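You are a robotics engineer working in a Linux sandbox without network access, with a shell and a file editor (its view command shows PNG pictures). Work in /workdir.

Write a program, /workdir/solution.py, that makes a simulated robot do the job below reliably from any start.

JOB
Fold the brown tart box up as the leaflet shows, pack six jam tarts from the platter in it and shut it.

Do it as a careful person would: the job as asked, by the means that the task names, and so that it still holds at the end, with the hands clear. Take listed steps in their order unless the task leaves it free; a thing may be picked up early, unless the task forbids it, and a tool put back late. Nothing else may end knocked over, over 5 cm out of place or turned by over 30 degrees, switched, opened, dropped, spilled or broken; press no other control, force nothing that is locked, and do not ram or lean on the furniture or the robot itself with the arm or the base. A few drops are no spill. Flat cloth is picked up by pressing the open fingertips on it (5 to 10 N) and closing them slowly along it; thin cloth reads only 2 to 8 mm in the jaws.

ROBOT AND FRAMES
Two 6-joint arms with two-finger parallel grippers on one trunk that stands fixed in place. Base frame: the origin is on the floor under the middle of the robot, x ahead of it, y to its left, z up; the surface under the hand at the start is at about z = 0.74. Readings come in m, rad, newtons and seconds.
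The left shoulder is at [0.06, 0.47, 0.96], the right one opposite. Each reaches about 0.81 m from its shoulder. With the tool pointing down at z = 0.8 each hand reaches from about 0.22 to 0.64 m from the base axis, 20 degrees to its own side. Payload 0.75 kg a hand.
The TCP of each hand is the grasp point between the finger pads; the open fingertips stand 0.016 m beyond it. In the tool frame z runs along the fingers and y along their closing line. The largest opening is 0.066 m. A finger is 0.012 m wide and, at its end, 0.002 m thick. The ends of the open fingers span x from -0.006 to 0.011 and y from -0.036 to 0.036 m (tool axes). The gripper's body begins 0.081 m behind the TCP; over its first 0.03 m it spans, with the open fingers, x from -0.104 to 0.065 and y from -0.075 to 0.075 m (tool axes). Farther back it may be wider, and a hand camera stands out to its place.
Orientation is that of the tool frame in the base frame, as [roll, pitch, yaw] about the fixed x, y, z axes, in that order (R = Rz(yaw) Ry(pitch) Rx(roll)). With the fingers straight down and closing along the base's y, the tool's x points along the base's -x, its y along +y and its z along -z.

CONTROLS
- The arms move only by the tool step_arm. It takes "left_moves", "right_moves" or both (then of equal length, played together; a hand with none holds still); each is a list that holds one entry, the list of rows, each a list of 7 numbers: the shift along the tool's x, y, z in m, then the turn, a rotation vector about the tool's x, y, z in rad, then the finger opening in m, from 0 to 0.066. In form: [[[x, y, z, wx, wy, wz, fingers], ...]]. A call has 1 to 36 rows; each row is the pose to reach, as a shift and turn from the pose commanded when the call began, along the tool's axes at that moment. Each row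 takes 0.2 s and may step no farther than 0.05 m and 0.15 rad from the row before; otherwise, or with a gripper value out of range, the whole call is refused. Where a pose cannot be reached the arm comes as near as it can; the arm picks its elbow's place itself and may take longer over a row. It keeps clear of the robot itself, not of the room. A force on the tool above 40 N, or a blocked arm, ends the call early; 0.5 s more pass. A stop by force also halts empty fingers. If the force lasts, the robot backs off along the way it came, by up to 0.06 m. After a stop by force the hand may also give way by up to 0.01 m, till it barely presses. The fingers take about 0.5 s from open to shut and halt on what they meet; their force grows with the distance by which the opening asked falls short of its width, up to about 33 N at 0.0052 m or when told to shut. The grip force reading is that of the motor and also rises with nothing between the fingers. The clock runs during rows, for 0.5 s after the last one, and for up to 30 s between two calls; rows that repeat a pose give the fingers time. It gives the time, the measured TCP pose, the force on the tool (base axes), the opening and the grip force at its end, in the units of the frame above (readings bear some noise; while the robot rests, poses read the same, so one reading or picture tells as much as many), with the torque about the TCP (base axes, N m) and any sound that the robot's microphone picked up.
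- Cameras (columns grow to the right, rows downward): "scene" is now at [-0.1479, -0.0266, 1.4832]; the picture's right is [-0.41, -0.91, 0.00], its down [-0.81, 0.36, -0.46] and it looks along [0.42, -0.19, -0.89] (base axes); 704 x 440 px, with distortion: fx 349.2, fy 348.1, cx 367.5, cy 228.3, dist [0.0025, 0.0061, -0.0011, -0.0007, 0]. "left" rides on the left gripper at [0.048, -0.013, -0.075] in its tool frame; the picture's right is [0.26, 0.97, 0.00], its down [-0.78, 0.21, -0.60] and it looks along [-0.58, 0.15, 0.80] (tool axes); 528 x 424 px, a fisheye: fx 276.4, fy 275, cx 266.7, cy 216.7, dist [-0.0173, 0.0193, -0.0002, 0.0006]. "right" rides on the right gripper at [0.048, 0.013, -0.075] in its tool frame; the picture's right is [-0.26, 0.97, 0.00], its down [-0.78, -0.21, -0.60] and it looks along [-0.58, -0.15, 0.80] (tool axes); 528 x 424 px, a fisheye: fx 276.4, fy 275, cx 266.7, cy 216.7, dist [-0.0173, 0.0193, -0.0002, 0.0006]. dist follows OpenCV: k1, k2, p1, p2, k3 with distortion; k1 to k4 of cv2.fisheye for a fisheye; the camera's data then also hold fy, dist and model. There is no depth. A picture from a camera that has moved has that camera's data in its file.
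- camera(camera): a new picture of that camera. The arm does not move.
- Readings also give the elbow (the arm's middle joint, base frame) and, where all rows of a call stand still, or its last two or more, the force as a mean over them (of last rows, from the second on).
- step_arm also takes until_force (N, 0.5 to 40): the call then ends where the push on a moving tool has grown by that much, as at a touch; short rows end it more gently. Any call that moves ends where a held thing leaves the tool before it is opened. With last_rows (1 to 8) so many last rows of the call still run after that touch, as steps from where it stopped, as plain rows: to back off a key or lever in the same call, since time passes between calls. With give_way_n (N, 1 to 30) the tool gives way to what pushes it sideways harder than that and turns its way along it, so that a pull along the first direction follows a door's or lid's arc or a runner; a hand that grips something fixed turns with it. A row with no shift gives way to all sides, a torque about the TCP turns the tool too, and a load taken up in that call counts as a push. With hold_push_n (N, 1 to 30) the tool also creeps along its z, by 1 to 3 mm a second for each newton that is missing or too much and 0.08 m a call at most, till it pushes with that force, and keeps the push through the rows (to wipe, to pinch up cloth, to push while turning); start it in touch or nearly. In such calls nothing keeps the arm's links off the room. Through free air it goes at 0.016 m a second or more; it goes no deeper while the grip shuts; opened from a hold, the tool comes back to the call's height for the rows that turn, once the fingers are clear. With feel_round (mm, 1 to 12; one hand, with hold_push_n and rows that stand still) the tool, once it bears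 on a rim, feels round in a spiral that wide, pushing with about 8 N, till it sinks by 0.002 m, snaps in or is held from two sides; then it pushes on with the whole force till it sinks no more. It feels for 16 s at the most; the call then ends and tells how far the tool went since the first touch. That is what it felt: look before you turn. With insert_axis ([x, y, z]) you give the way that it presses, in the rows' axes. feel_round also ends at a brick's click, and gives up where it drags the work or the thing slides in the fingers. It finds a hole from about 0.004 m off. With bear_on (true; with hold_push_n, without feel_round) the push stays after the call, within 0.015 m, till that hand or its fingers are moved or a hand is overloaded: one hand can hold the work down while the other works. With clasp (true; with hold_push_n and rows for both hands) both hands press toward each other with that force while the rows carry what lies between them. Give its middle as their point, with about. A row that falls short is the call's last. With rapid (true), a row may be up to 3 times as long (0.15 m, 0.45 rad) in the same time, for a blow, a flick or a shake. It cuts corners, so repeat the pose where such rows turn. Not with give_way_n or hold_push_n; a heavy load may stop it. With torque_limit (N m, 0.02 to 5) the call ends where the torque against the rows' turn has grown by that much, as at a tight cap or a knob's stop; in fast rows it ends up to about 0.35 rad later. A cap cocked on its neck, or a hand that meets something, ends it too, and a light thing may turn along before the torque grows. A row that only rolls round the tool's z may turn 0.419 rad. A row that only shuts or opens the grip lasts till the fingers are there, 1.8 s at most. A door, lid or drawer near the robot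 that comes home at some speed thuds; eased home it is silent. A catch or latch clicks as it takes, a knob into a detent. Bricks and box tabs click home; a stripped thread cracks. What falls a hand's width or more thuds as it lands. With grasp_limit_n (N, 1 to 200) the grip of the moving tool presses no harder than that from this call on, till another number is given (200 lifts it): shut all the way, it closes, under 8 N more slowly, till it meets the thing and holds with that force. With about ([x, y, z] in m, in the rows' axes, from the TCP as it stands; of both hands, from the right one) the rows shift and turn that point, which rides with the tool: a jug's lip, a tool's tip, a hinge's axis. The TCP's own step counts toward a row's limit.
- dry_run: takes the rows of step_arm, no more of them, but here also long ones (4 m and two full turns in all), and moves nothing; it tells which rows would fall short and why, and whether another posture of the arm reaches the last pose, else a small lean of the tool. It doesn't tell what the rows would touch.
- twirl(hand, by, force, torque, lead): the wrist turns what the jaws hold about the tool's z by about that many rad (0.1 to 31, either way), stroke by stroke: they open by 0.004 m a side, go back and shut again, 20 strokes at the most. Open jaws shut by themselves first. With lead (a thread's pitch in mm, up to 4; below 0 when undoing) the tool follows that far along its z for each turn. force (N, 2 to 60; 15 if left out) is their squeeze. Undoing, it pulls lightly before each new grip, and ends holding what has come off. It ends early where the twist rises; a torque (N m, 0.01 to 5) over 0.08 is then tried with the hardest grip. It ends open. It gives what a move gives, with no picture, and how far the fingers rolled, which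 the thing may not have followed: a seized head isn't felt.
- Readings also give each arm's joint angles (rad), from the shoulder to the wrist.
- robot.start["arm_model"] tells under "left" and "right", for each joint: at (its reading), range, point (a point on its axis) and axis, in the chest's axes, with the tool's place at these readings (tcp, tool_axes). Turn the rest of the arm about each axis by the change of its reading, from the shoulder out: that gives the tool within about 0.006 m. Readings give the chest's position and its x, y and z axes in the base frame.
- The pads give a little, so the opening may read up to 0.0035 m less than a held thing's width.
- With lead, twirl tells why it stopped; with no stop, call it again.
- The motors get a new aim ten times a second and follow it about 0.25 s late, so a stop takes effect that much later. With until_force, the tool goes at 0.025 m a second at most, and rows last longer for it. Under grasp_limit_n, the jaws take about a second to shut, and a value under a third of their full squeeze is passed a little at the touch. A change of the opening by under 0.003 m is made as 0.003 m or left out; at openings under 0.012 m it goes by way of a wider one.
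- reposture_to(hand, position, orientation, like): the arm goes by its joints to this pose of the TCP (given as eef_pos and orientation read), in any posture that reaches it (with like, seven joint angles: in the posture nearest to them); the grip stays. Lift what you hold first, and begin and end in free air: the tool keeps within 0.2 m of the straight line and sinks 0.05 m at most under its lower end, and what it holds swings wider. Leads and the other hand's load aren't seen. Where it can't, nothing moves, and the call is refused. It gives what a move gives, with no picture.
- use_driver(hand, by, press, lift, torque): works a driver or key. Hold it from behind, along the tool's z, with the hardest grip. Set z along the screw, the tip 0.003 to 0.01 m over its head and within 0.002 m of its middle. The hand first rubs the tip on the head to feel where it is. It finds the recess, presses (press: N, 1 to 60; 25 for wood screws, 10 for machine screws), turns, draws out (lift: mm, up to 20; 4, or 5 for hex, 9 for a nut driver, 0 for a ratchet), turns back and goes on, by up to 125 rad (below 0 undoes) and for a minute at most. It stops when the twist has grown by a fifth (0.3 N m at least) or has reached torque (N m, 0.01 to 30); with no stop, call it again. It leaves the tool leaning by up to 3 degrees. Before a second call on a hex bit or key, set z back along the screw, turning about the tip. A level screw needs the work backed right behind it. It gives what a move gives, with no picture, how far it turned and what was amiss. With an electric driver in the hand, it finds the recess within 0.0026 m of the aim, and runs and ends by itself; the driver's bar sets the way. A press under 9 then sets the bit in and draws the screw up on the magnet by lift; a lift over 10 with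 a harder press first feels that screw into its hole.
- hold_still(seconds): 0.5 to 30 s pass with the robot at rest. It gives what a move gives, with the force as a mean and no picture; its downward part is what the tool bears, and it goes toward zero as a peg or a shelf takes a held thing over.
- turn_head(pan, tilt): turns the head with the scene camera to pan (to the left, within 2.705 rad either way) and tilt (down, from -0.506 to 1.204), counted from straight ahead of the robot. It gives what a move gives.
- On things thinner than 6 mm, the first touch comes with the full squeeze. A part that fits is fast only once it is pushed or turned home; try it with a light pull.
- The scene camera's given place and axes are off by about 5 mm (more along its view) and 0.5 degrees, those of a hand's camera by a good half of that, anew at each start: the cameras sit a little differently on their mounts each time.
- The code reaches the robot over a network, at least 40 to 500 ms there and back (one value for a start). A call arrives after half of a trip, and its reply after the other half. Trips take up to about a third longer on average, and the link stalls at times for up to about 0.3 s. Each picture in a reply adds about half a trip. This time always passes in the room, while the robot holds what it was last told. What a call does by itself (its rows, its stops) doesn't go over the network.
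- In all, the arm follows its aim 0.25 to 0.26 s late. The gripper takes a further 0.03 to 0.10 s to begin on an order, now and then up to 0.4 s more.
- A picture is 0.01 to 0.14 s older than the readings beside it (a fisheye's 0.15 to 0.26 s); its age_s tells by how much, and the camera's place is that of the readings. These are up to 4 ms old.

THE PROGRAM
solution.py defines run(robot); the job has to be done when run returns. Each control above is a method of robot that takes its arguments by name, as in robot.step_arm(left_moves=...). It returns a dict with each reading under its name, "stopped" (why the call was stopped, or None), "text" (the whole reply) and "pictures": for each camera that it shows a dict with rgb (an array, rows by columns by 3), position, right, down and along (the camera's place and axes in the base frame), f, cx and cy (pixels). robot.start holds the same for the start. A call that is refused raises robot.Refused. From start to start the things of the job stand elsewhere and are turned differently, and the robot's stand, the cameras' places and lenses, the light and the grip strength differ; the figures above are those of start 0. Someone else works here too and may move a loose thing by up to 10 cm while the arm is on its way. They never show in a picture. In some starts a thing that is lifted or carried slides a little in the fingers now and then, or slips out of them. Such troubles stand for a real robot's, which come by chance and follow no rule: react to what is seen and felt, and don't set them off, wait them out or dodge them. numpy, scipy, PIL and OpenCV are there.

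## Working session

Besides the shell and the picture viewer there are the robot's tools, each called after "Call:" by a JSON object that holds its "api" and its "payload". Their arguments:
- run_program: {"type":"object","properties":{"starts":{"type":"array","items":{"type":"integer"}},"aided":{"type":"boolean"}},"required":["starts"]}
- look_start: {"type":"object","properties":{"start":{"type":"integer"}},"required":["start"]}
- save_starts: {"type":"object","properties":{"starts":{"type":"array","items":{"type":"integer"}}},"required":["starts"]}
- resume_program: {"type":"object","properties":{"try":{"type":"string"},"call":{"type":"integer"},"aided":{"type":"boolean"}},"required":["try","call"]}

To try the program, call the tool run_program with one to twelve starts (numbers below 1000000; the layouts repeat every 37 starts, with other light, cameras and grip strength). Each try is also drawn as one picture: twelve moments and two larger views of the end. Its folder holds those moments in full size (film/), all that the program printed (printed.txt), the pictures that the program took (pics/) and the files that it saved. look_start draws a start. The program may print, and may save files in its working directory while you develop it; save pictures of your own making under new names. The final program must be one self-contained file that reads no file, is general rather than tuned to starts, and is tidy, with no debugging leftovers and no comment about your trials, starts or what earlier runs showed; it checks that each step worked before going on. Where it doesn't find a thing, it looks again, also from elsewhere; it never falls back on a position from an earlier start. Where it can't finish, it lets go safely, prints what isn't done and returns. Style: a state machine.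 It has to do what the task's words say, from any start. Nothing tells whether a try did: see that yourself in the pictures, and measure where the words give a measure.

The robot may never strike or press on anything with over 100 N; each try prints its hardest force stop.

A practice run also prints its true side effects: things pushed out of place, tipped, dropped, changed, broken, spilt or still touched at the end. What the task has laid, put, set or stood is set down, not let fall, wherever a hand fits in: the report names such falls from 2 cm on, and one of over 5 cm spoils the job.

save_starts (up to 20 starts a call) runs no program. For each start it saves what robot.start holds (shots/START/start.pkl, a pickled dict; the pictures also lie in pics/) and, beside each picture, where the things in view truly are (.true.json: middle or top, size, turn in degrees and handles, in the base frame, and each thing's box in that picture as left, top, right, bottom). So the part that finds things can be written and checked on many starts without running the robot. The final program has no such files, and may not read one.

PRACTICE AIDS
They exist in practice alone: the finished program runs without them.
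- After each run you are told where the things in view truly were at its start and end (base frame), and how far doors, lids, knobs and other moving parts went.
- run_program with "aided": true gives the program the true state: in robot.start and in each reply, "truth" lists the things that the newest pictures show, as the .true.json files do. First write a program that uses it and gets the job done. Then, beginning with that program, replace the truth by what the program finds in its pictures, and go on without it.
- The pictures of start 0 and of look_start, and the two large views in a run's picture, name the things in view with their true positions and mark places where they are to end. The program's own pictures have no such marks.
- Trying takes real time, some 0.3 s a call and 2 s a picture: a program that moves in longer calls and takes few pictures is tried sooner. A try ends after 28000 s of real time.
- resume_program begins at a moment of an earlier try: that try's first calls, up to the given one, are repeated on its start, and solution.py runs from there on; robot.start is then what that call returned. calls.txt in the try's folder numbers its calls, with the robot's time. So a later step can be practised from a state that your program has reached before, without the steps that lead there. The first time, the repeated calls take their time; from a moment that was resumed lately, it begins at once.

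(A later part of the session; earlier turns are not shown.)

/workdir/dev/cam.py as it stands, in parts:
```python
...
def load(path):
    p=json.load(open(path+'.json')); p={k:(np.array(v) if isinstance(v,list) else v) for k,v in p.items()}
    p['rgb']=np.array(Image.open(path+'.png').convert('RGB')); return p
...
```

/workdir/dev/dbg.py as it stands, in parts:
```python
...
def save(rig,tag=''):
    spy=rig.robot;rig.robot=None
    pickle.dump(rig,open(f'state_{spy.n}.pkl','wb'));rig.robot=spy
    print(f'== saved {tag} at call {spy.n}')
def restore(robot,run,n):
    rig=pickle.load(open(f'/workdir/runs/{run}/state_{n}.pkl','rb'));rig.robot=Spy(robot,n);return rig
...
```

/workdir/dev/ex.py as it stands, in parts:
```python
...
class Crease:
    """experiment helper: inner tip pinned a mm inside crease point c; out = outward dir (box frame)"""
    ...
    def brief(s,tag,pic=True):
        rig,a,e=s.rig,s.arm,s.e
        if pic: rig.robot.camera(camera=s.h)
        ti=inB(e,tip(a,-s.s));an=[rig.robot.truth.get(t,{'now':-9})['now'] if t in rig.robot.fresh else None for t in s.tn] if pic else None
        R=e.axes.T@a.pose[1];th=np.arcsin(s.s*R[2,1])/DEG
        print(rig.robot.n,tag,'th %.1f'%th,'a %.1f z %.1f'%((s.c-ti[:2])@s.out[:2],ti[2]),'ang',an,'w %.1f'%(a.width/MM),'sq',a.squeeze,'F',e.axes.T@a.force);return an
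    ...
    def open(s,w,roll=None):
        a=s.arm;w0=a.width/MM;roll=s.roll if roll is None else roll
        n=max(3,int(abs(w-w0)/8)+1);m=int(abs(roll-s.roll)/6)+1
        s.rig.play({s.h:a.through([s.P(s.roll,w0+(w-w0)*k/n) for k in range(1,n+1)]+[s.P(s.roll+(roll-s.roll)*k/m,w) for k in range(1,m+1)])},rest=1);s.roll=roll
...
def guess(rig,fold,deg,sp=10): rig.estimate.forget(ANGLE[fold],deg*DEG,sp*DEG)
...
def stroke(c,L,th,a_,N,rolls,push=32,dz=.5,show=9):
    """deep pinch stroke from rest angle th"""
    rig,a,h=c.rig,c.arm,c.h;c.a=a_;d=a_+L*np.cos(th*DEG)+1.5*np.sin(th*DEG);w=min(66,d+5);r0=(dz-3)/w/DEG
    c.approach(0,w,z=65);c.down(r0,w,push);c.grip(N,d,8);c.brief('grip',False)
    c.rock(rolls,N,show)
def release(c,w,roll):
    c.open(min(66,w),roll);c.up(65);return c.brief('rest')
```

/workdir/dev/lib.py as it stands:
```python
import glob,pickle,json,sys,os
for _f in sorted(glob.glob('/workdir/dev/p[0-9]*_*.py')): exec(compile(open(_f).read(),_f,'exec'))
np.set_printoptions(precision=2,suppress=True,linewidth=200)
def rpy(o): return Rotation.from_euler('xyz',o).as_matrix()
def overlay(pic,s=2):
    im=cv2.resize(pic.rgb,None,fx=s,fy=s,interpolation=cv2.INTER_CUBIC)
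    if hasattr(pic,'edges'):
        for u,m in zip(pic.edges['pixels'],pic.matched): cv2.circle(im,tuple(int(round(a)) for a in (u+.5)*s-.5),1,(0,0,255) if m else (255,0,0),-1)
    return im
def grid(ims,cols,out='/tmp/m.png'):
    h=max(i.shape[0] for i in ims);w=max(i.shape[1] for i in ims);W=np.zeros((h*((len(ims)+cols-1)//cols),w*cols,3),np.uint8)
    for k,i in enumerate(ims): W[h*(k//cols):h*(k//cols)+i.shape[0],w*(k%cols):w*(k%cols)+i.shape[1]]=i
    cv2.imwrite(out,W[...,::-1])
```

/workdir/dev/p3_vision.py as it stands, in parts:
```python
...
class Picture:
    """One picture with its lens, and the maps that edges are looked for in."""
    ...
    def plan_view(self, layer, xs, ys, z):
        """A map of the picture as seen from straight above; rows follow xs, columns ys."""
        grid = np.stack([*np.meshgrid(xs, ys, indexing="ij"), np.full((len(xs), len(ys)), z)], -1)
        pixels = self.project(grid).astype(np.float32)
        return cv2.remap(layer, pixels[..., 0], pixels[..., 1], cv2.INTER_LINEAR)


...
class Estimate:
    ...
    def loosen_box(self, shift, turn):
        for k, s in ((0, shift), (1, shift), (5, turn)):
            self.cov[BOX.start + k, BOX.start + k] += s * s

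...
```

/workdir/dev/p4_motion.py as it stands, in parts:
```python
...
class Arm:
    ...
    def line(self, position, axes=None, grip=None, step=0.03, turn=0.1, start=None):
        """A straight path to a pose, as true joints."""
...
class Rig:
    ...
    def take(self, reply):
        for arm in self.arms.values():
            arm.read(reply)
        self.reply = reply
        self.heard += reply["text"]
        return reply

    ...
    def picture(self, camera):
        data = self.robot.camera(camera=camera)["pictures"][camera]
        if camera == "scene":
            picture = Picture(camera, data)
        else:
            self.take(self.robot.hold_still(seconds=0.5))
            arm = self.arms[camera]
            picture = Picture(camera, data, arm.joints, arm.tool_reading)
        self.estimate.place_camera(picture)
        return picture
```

Call:
{"api": "resume_program", "payload": {"try": "016_start2", "call": 20, "aided": true}}

```text
start 2: the program ran to its end; ended at 94 s after 54 calls; force stops 0; side effects: none; picture: runs/044_start2/film.png
truly, at the start (base frame, m): brown tart box middle [0.364, -0.248, 0.741], turned -178.0 degrees; jam tart middle [0.324, 0.174, 0.761], turned 148.0 degrees; brown tart box inside top [0.364, -0.249, 0.743], turned -178.0 degrees; jam tart middle [0.498, 0.214, 0.761], turned 138.0 degrees; jam tart middle [0.432, 0.111, 0.761], turned 108.0 degrees; jam tart middle [0.513, 0.132, 0.761], turned 150.0 degrees; jam tart middle [0.408, 0.195, 0.761], turned 125.0 degrees; jam tart middle [0.341, 0.089, 0.761], turned -176.0 degrees; brown tart box wall top middle [0.358, -0.1, 0.741], turned to 0.0 degrees (shut 90.0, open 0.0); brown tart box front wall middle [0.359, -0.124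, 0.741], turned to -0.0 degrees (shut 90.0, open 0.0); brown tart box inner wall middle [0.357, -0.075, 0.741], turned to 0.0 degrees (shut 90.0, open 0.0); brown tart box right front ear middle [0.241, -0.127, 0.741], turned to 0.0 degrees (shut 90.0, open 0.0); brown tart box left front ear middle [0.477, -0.117, 0.741], turned to 0.0 degrees (shut 90.0, open 0.0); brown tart box right side middle [0.246, -0.253, 0.741], turned to 0.0 degrees (shut 90.0, open 0.0); platter middle [0.419, 0.152, 0.745], turned 104.0 degrees; brown tart box left side middle [0.482, -0.243, 0.741], turned to 0.0 degrees (shut 90.0, open 0.0)
truly, at the end (base frame, m): brown tart box middle [0.35, -0.247, 0.742], turned -179.0 degrees; jam tart middle [0.324, 0.174, 0.761], turned 148.0 degrees; brown tart box inside top [0.35, -0.249, 0.743], turned -179.0 degrees; jam tart middle [0.498, 0.214, 0.761], turned 138.0 degrees; jam tart middle [0.432, 0.111, 0.761], turned 108.0 degrees; jam tart middle [0.513, 0.132, 0.761], turned 150.0 degrees; jam tart middle [0.408, 0.195, 0.761], turned 125.0 degrees; jam tart middle [0.341, 0.089, 0.761], turned -176.0 degrees; brown tart box left back ear middle [0.469, -0.367, 0.753], turned to 18.6 degrees (shut 90.0, open 0.0); brown tart box left side middle [0.468, -0.245, 0.746], turned to 10.7 degrees (shut 90.0, open 0.0); brown tart box back wall middle [0.353, -0.37, 0.742], turned to -0.1 degrees (shut 90.0, open 0.0); brown tart box left lid wing middle [0.463, -0.49, 0.742], turned to 0.1 degrees (shut 90.0, open 0.0); brown tart box lid middle [0.354, -0.488, 0.741], turned to 0.0 degrees (shut 90.0, open 0.0); leaflet middle [0.723, -0.361, 0.873], turned -107.0 degrees; brown tart box left front ear middle [0.466, -0.12, 0.745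], turned to 0.0 degrees (shut 90.0, open 0.0); brown tart box right back ear middle [0.235, -0.372, 0.742], turned to 1.3 degrees (shut 90.0, open 0.0)
truly, parts that move: brown tart box wall top turns from 90 (shut) to 0 (open) degrees: 0 at the start, 0 to 0 on the way, 0 at the end; brown tart box front wall turns from 90 (shut) to 0 (open) degrees: -0 at the start, -0 to -0 on the way, -0 at the end; brown tart box inner wall turns from 90 (shut) to 0 (open) degrees: 0 at the start, 0 to 0 on the way, 0 at the end; brown tart box right front ear turns from 90 (shut) to 0 (open) degrees: 0 at the start, 0 to 0 on the way, 0 at the end; brown tart box left front ear turns from 90 (shut) to 0 (open) degrees: 0 at the start, 0 to 0 on the way, 0 at the end; brown tart box right side turns from 90 (shut) to 0 (open) degrees: 0 at the start, 0 to 0 on the way, 0 at the end; brown tart box left side turns from 90 (shut) to 0 (open) degrees: 0 at the start, -0.1 to 25.8 on the way, 10.7 at the end; brown tart box back wall turns from 90 (shut) to 0 (open) degrees: -0 at the start, -0.1 to 0.4 on the way, -0.1 at the end
   margin (np.float64(0.4052648974466283), -1)
31 grip th -2.5 a 7.6 z 3.5 ang None w 58.5 sq 12.7 F [-0.35 -1.59 19.6 ]
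32 rock 2 th 1.3 a 7.8 z 3.6 ang None w 58.5 sq 6.2 F [-1.62 -0.55 19.9 ]
33 rock 7 th 6.3 a 7.6 z 4.0 ang None w 58.2 sq 6.0 F [-2.33 -0.82 19.3 ]
34 rock 12 th 11.1 a 7.4 z 4.2 ang None w 57.8 sq 5.0 F [-2.85 -1.3  19.9 ]
35 rock 17 th 16.1 a 7.5 z 4.2 ang None w 57.5 sq 3.5 F [-3.67 -1.88 20.9 ]
36 rock 22 th 21.2 a 7.4 z 4.6 ang None w 56.9 sq 6.1 F [-5.16 -1.63 21.4 ]
37 rock 27 th 26.0 a 7.4 z 4.7 ang None w 56.4 sq 4.4 F [-5.06 -1.73 22.1 ]
38 rock 32 th 31.1 a 7.6 z 4.9 ang None w 55.6 sq 6.1 F [-5.08 -2.43 22.2 ]
40 rock 36 th 34.9 a 7.4 z 5.0 ang [44.1, -0.1] w 55.1 sq 4.8 F [-5.54 -4.12 22.5 ]
44 rest th 20.0 a 7.6 z 64.9 ang [17.2, -0.0] w 65.7 sq 0.1 F [ 0.6   0.08 -2.  ]
== saved  at call 44
   margin (np.float64(0.07540670659631962), -1)
53 grip th -2.5 a 13.7 z 3.8 ang None w 54.3 sq 9.8 F [ 3.32  0.46 17.9 ]
54 rock 0 th -0.3 a 13.3 z 3.9 ang None w 54.2 sq 10.0 F [ 2.29  2.1  18.  ]
56 rock 3 th 2.5 a 13.5 z 4.0 ang [7.0, 17.1] w 54.1 sq 10.2 F [ 2.98 -0.53 19.4 ]
57 rock 6 th 5.5 a 13.5 z 4.1 ang None w 54.0 sq 10.1 F [ 1.42  0.54 19.7 ]
59 rock 9 th 8.5 a 13.3 z 4.2 ang [11.7, 27.5] w 53.8 sq 9.6 F [ 2.9  -0.13 20.5 ]
60 rock 12 th 11.4 a 13.3 z 4.1 ang None w 53.8 sq 10.5 F [ 1.82  0.32 20.  ]
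62 rock 15 th 14.7 a 13.2 z 4.4 ang [14.8, 32.5] w 53.6 sq 10.3 F [ 0.73  0.57 22.  ]
63 rock 18 th 17.8 a 12.9 z 4.6 ang None w 53.0 sq 10.4 F [ 1.71  0.23 23.1 ]
65 rock 21 th 20.6 a 13.2 z 4.8 ang [21.8, 34.1] w 52.6 sq 9.8 F [ 0.5   0.08 22.9 ]
66 rock 24 th 24.0 a 12.9 z 5.0 ang None w 52.0 sq 9.9 F [-1.16 -1.35 25.6 ]
68 rock 27 th 27.1 a 9.3 z 5.3 ang [24.1, 35.2] w 46.1 sq 7.1 F [ 5.36 -0.93 15.7 ]
70 rock 30 th 29.8 a 8.6 z 2.5 ang [17.5, 28.2] w 37.1 sq 7.7 F [4.13 0.52 7.8 ]
74 rest th 15.2 a 14.3 z 65.6 ang [10.7, 18.6] w 60.1 sq 0.2 F [-0.31 -0.19 -2.1 ]
== saved  at call 74
```

```bash
cd /workdir; cat > solution.py <<'E'
import sys;sys.path.insert(0,'/workdir/dev')
from ex import *
def run(robot):
    rig=restore(robot,'044_start2',74)
    e=rig.estimate;h='right';a=rig.arms[h]
    guess(rig,'far side',10.7,2);e.loosen_box(.015,.02)
    c=Crease(rig,h,(96.5,-60),EX,8,['left side','left back ear'],rolls=(-3,45))
    stroke(c,43.5,10.7,16,12,[0,4,8,12,16,20,24,28],show=4)
    for k in range(3):
        rig.take(rig.robot.hold_still(seconds=30));c.brief('held')
    r=release(c,60,15)
    rig.take(rig.robot.hold_still(seconds=30));r=c.brief('waited');guess(rig,'far side',r[0],2);save(rig)
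E
```

```text
(no output)
```

Call:
{"api": "resume_program", "payload": {"try": "044_start2", "call": 74, "aided": true}}

```text
start 2: the program ran to its end; ended at 245 s after 33 calls; force stops 0; side effects: none; picture: runs/045_start2/film.png
truly, at the start (base frame, m): brown tart box middle [0.364, -0.248, 0.741], turned -178.0 degrees; jam tart middle [0.324, 0.174, 0.761], turned 148.0 degrees; brown tart box inside top [0.364, -0.249, 0.743], turned -178.0 degrees; jam tart middle [0.498, 0.214, 0.761], turned 138.0 degrees; jam tart middle [0.432, 0.111, 0.761], turned 108.0 degrees; jam tart middle [0.513, 0.132, 0.761], turned 150.0 degrees; jam tart middle [0.408, 0.195, 0.761], turned 125.0 degrees; jam tart middle [0.341, 0.089, 0.761], turned -176.0 degrees; brown tart box wall top middle [0.358, -0.1, 0.741], turned to 0.0 degrees (shut 90.0, open 0.0); brown tart box front wall middle [0.359, -0.124, 0.741], turned to -0.0 degrees (shut 90.0, open 0.0); brown tart box inner wall middle [0.357, -0.075, 0.741], turned to 0.0 degrees (shut 90.0, open 0.0); brown tart box right front ear middle [0.241, -0.127, 0.741], turned to 0.0 degrees (shut 90.0, open 0.0); brown tart box left front ear middle [0.477, -0.117, 0.741], turned to 0.0 degrees (shut 90.0, open 0.0); brown tart box right side middle [0.246, -0.253, 0.741], turned to 0.0 degrees (shut 90.0, open 0.0); platter middle [0.419, 0.152, 0.745], turned 104.0 degrees; brown tart box left side middle [0.482, -0.243, 0.741], turned to 0.0 degrees (shut 90.0, open 0.0)
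truly, at the end (base frame, m): brown tart box middle [0.335, -0.249, 0.741], turned -179.0 degrees; jam tart middle [0.324, 0.174, 0.761], turned 148.0 degrees; brown tart box inside top [0.335, -0.25, 0.743], turned -179.0 degrees; jam tart middle [0.498, 0.214, 0.761], turned 138.0 degrees; jam tart middle [0.432, 0.111, 0.761], turned 108.0 degrees; jam tart middle [0.513, 0.132, 0.761], turned 150.0 degrees; jam tart middle [0.408, 0.195, 0.761], turned 125.0 degrees; jam tart middle [0.341, 0.089, 0.761], turned -176.0 degrees; brown tart box left side middle [0.452, -0.247, 0.748], turned to 17.2 degrees (shut 90.0, open 0.0); brown tart box left back ear middle [0.451, -0.369, 0.755], turned to 18.6 degrees (shut 90.0, open 0.0); brown tart box back wall middle [0.336, -0.372, 0.742], turned to 0.0 degrees (shut 90.0, open 0.0); brown tart box left front ear middle [0.45, -0.122, 0.748], turned to -0.0 degrees (shut 90.0, open 0.0); brown tart box left lid wing middle [0.446, -0.492, 0.742], turned to 0.1 degrees (shut 90.0, open 0.0); brown tart box front wall middle [0.333, -0.125, 0.742], turned to 0.1 degrees (shut 90.0, open 0.0); brown tart box lid middle [0.338, -0.49, 0.742], turned to -0.0 degrees (shut 90.0, open 0.0); brown tart box wall top middle [0.333, -0.101, 0.742], turned to -0.0 degrees (shut 90.0, open 0.0)
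truly, parts that move: brown tart box wall top turns from 90 (shut) to 0 (open) degrees: 0 at the start, 0 to 0 on the way, -0 at the end; brown tart box front wall turns from 90 (shut) to 0 (open) degrees: -0 at the start, -0 to 0.1 on the way, 0.1 at the end; brown tart box inner wall turns from 90 (shut) to 0 (open) degrees: 0 at the start, 0 to 0 on the way, 0 at the end; brown tart box right front ear turns from 90 (shut) to 0 (open) degrees: 0 at the start, 0 to 0 on the way, 0 at the end; brown tart box left front ear turns from 90 (shut) to 0 (open) degrees: 0 at the start, 0 to 0 on the way, -0 at the end; brown tart box right side turns from 90 (shut) to 0 (open) degrees: 0 at the start, 0 to 0 on the way, 0 at the end; brown tart box left side turns from 90 (shut) to 0 (open) degrees: 0 at the start, -0.1 to 40 on the way, 17.2 at the end; brown tart box back wall turns from 90 (shut) to 0 (open) degrees: -0 at the start, -0.1 to 0.4 on the way, 0 at the end
   margin (np.float64(0.13238929046375145), -1)
85 grip th -2.5 a 15.7 z 4.1 ang None w 56.8 sq 10.1 F [ 0.71  0.79 19.5 ]
86 rock 0 th -0.2 a 15.8 z 4.0 ang None w 56.6 sq 9.9 F [ 2.24  1.96 17.9 ]
87 rock 4 th 3.5 a 15.6 z 4.2 ang None w 56.2 sq 9.7 F [ 1.43  1.57 17.6 ]
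88 rock 8 th 7.9 a 15.6 z 4.5 ang None w 55.6 sq 10.0 F [ 3.62  0.83 16.9 ]
90 rock 12 th 11.7 a 15.7 z 4.3 ang [30.4, 18.6] w 55.0 sq 9.6 F [ 3.22  1.14 16.6 ]
91 rock 16 th 15.9 a 15.7 z 4.6 ang None w 54.3 sq 10.2 F [ 1.42  1.17 17.3 ]
92 rock 20 th 19.9 a 13.1 z 5.1 ang None w 50.4 sq 6.4 F [ 5.82  1.19 14.1 ]
93 rock 24 th 24.3 a 8.6 z 5.6 ang None w 43.2 sq 3.8 F [ 5.43  1.8  11.8 ]
95 rock 28 th 28.3 a 8.4 z 5.5 ang [38.1, 18.6] w 39.8 sq 9.5 F [ 6.73  1.58 12.3 ]
97 held th 28.2 a 10.8 z 5.5 ang [37.9, 18.6] w 39.6 sq 9.7 F [ 4.38  0.54 15.63]
99 held th 28.2 a 12.1 z 5.0 ang [38.0, 18.6] w 39.6 sq 9.7 F [ 2.76  0.2  17.22]
101 held th 28.4 a 12.0 z 5.5 ang [37.9, 18.6] w 39.6 sq 9.6 F [ 1.63 -0.24 18.77]
105 rest th 15.1 a 14.9 z 64.7 ang [17.2, 18.6] w 60.1 sq 0.0 F [-0.01 -0.5  -2.2 ]
107 waited th 15.7 a 12.2 z 69.7 ang [17.2, 18.6] w 60.1 sq 0.0 F [ 0.71  0.29 -1.48]
== saved  at call 107
```

```bash
cd /workdir
python - <<'E'
import json,glob,numpy as np
for s in range(37):
    T={}
    for f in glob.glob(f'shots/{s}/pics/*.true.json'):
        d=json.load(open(f));d=d if isinstance(d,list) else d.get('things',d)
        for t in d: T[t['name']]=t
    b=T.get('brown tart box');p=T.get('platter');l=T.get('leaflet')
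    o=[k for k in T if not any(w in k for w in('tart','platter','leaflet'))]
    f=lambda t:'-' if t is None else '%.2f %.2f %4d'%(t['centre'][0],t['centre'][1],(t['yaw']+360)%360-180)
    print(s,f(b),'|',f(p),'|',f(l),l and l.get('size'),o)
E
```

```text
0 0.30 -0.30    0 | 0.44 0.08  -55 | - None []
1 0.37 -0.09    0 | 0.50 0.23  -73 | - None []
2 0.36 -0.25    2 | 0.42 0.15  -76 | - None []
3 0.44 -0.21   -7 | 0.53 0.11  177 | - None []
4 0.41 -0.04  -25 | 0.38 0.28 -106 | - None []
5 0.44 -0.23   10 | 0.37 0.12   88 | - None []
6 0.37 -0.24   10 | 0.37 0.10   87 | - None []
7 0.41 -0.18  -27 | - | - None []
8 0.43 -0.11   -4 | 0.45 0.25 -161 | - None []
9 0.45 -0.12   17 | 0.57 0.22   12 | - None []
10 0.40 -0.14    4 | 0.41 0.25 -141 | - None []
11 0.38 -0.28  -28 | 0.39 0.14  -14 | - None []
12 0.38 -0.30  -34 | 0.38 0.15  153 | - None []
13 0.48 -0.27   18 | 0.41 0.12  -25 | - None []
14 0.32 -0.25    8 | 0.45 0.10  -67 | - None []
15 0.40 -0.21    1 | 0.45 0.15  157 | - None []
16 0.33 -0.12   10 | 0.44 0.18   38 | - None []
17 0.44 -0.09   -1 | 0.46 0.24  -64 | - None []
18 0.35 -0.06   -7 | 0.40 0.30  137 | - None []
19 0.35 -0.29   -4 | 0.38 0.08   98 | - None []
20 0.41 -0.18  -31 | 0.41 0.19   57 | - None []
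21 0.30 -0.18    5 | 0.43 0.15 -120 | - None []
22 0.43 -0.22    5 | 0.47 0.12   77 | - None []
23 0.50 -0.22   12 | 0.52 0.21   73 | - None []
24 0.54 -0.24   -8 | 0.51 0.21 -104 | - None []
25 0.36 -0.20    3 | 0.38 0.16 -136 | - None []
26 0.44 -0.12  -27 | 0.42 0.17  -81 | - None []
27 0.34 -0.25  -31 | 0.37 0.21   -5 | - None []
28 0.49 -0.28   17 | 0.46 0.14  140 | - None []
29 0.40 -0.11  -23 | 0.51 0.29  -66 | - None []
30 0.44 -0.32   -3 | 0.39 0.07  -75 | - None []
31 0.38 -0.09  -24 | - | - None []
32 0.31 -0.27  -31 | 0.36 0.17  154 | - None []
33 0.31 -0.26  -21 | 0.39 0.12 -140 | - None []
34 0.30 -0.30    6 | 0.41 0.16   36 | - None []
35 0.49 -0.23  -17 | 0.56 0.14  -50 | - None []
36 0.42 -0.28  -23 | 0.45 0.10  105 | - None []
```

```bash
cd /workdir; cat > /tmp/pv.py <<'E'
import sys;sys.path.insert(0,'/workdir/dev')
from lib import *
ims=[]
for s in range(37):
    st=pickle.load(open(f'shots/{s}/start.pkl','rb'));p=Picture('scene',st['pictures']['scene'])
    xs=np.arange(1.0,.05,-.005);ys=np.arange(.55,-1.05,-.005)
    im=p.plan_view(p.rgb,xs,ys,.74).copy()
    for x in (.2,.4,.6): cv2.line(im,(0,int((1-x)/.005)),(6,int((1-x)/.005)),(255,0,0),2)
    for y in (0,-.4,-.8): cv2.line(im,(int((.55-y)/.005),0),(int((.55-y)/.005),8),(255,0,0),2)
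    cv2.putText(im,str(s),(4,20),0,.6,(255,255,0),2);ims.append(im)
grid(ims,6)
E
python /tmp/pv.py
```

```text
(no output)
```

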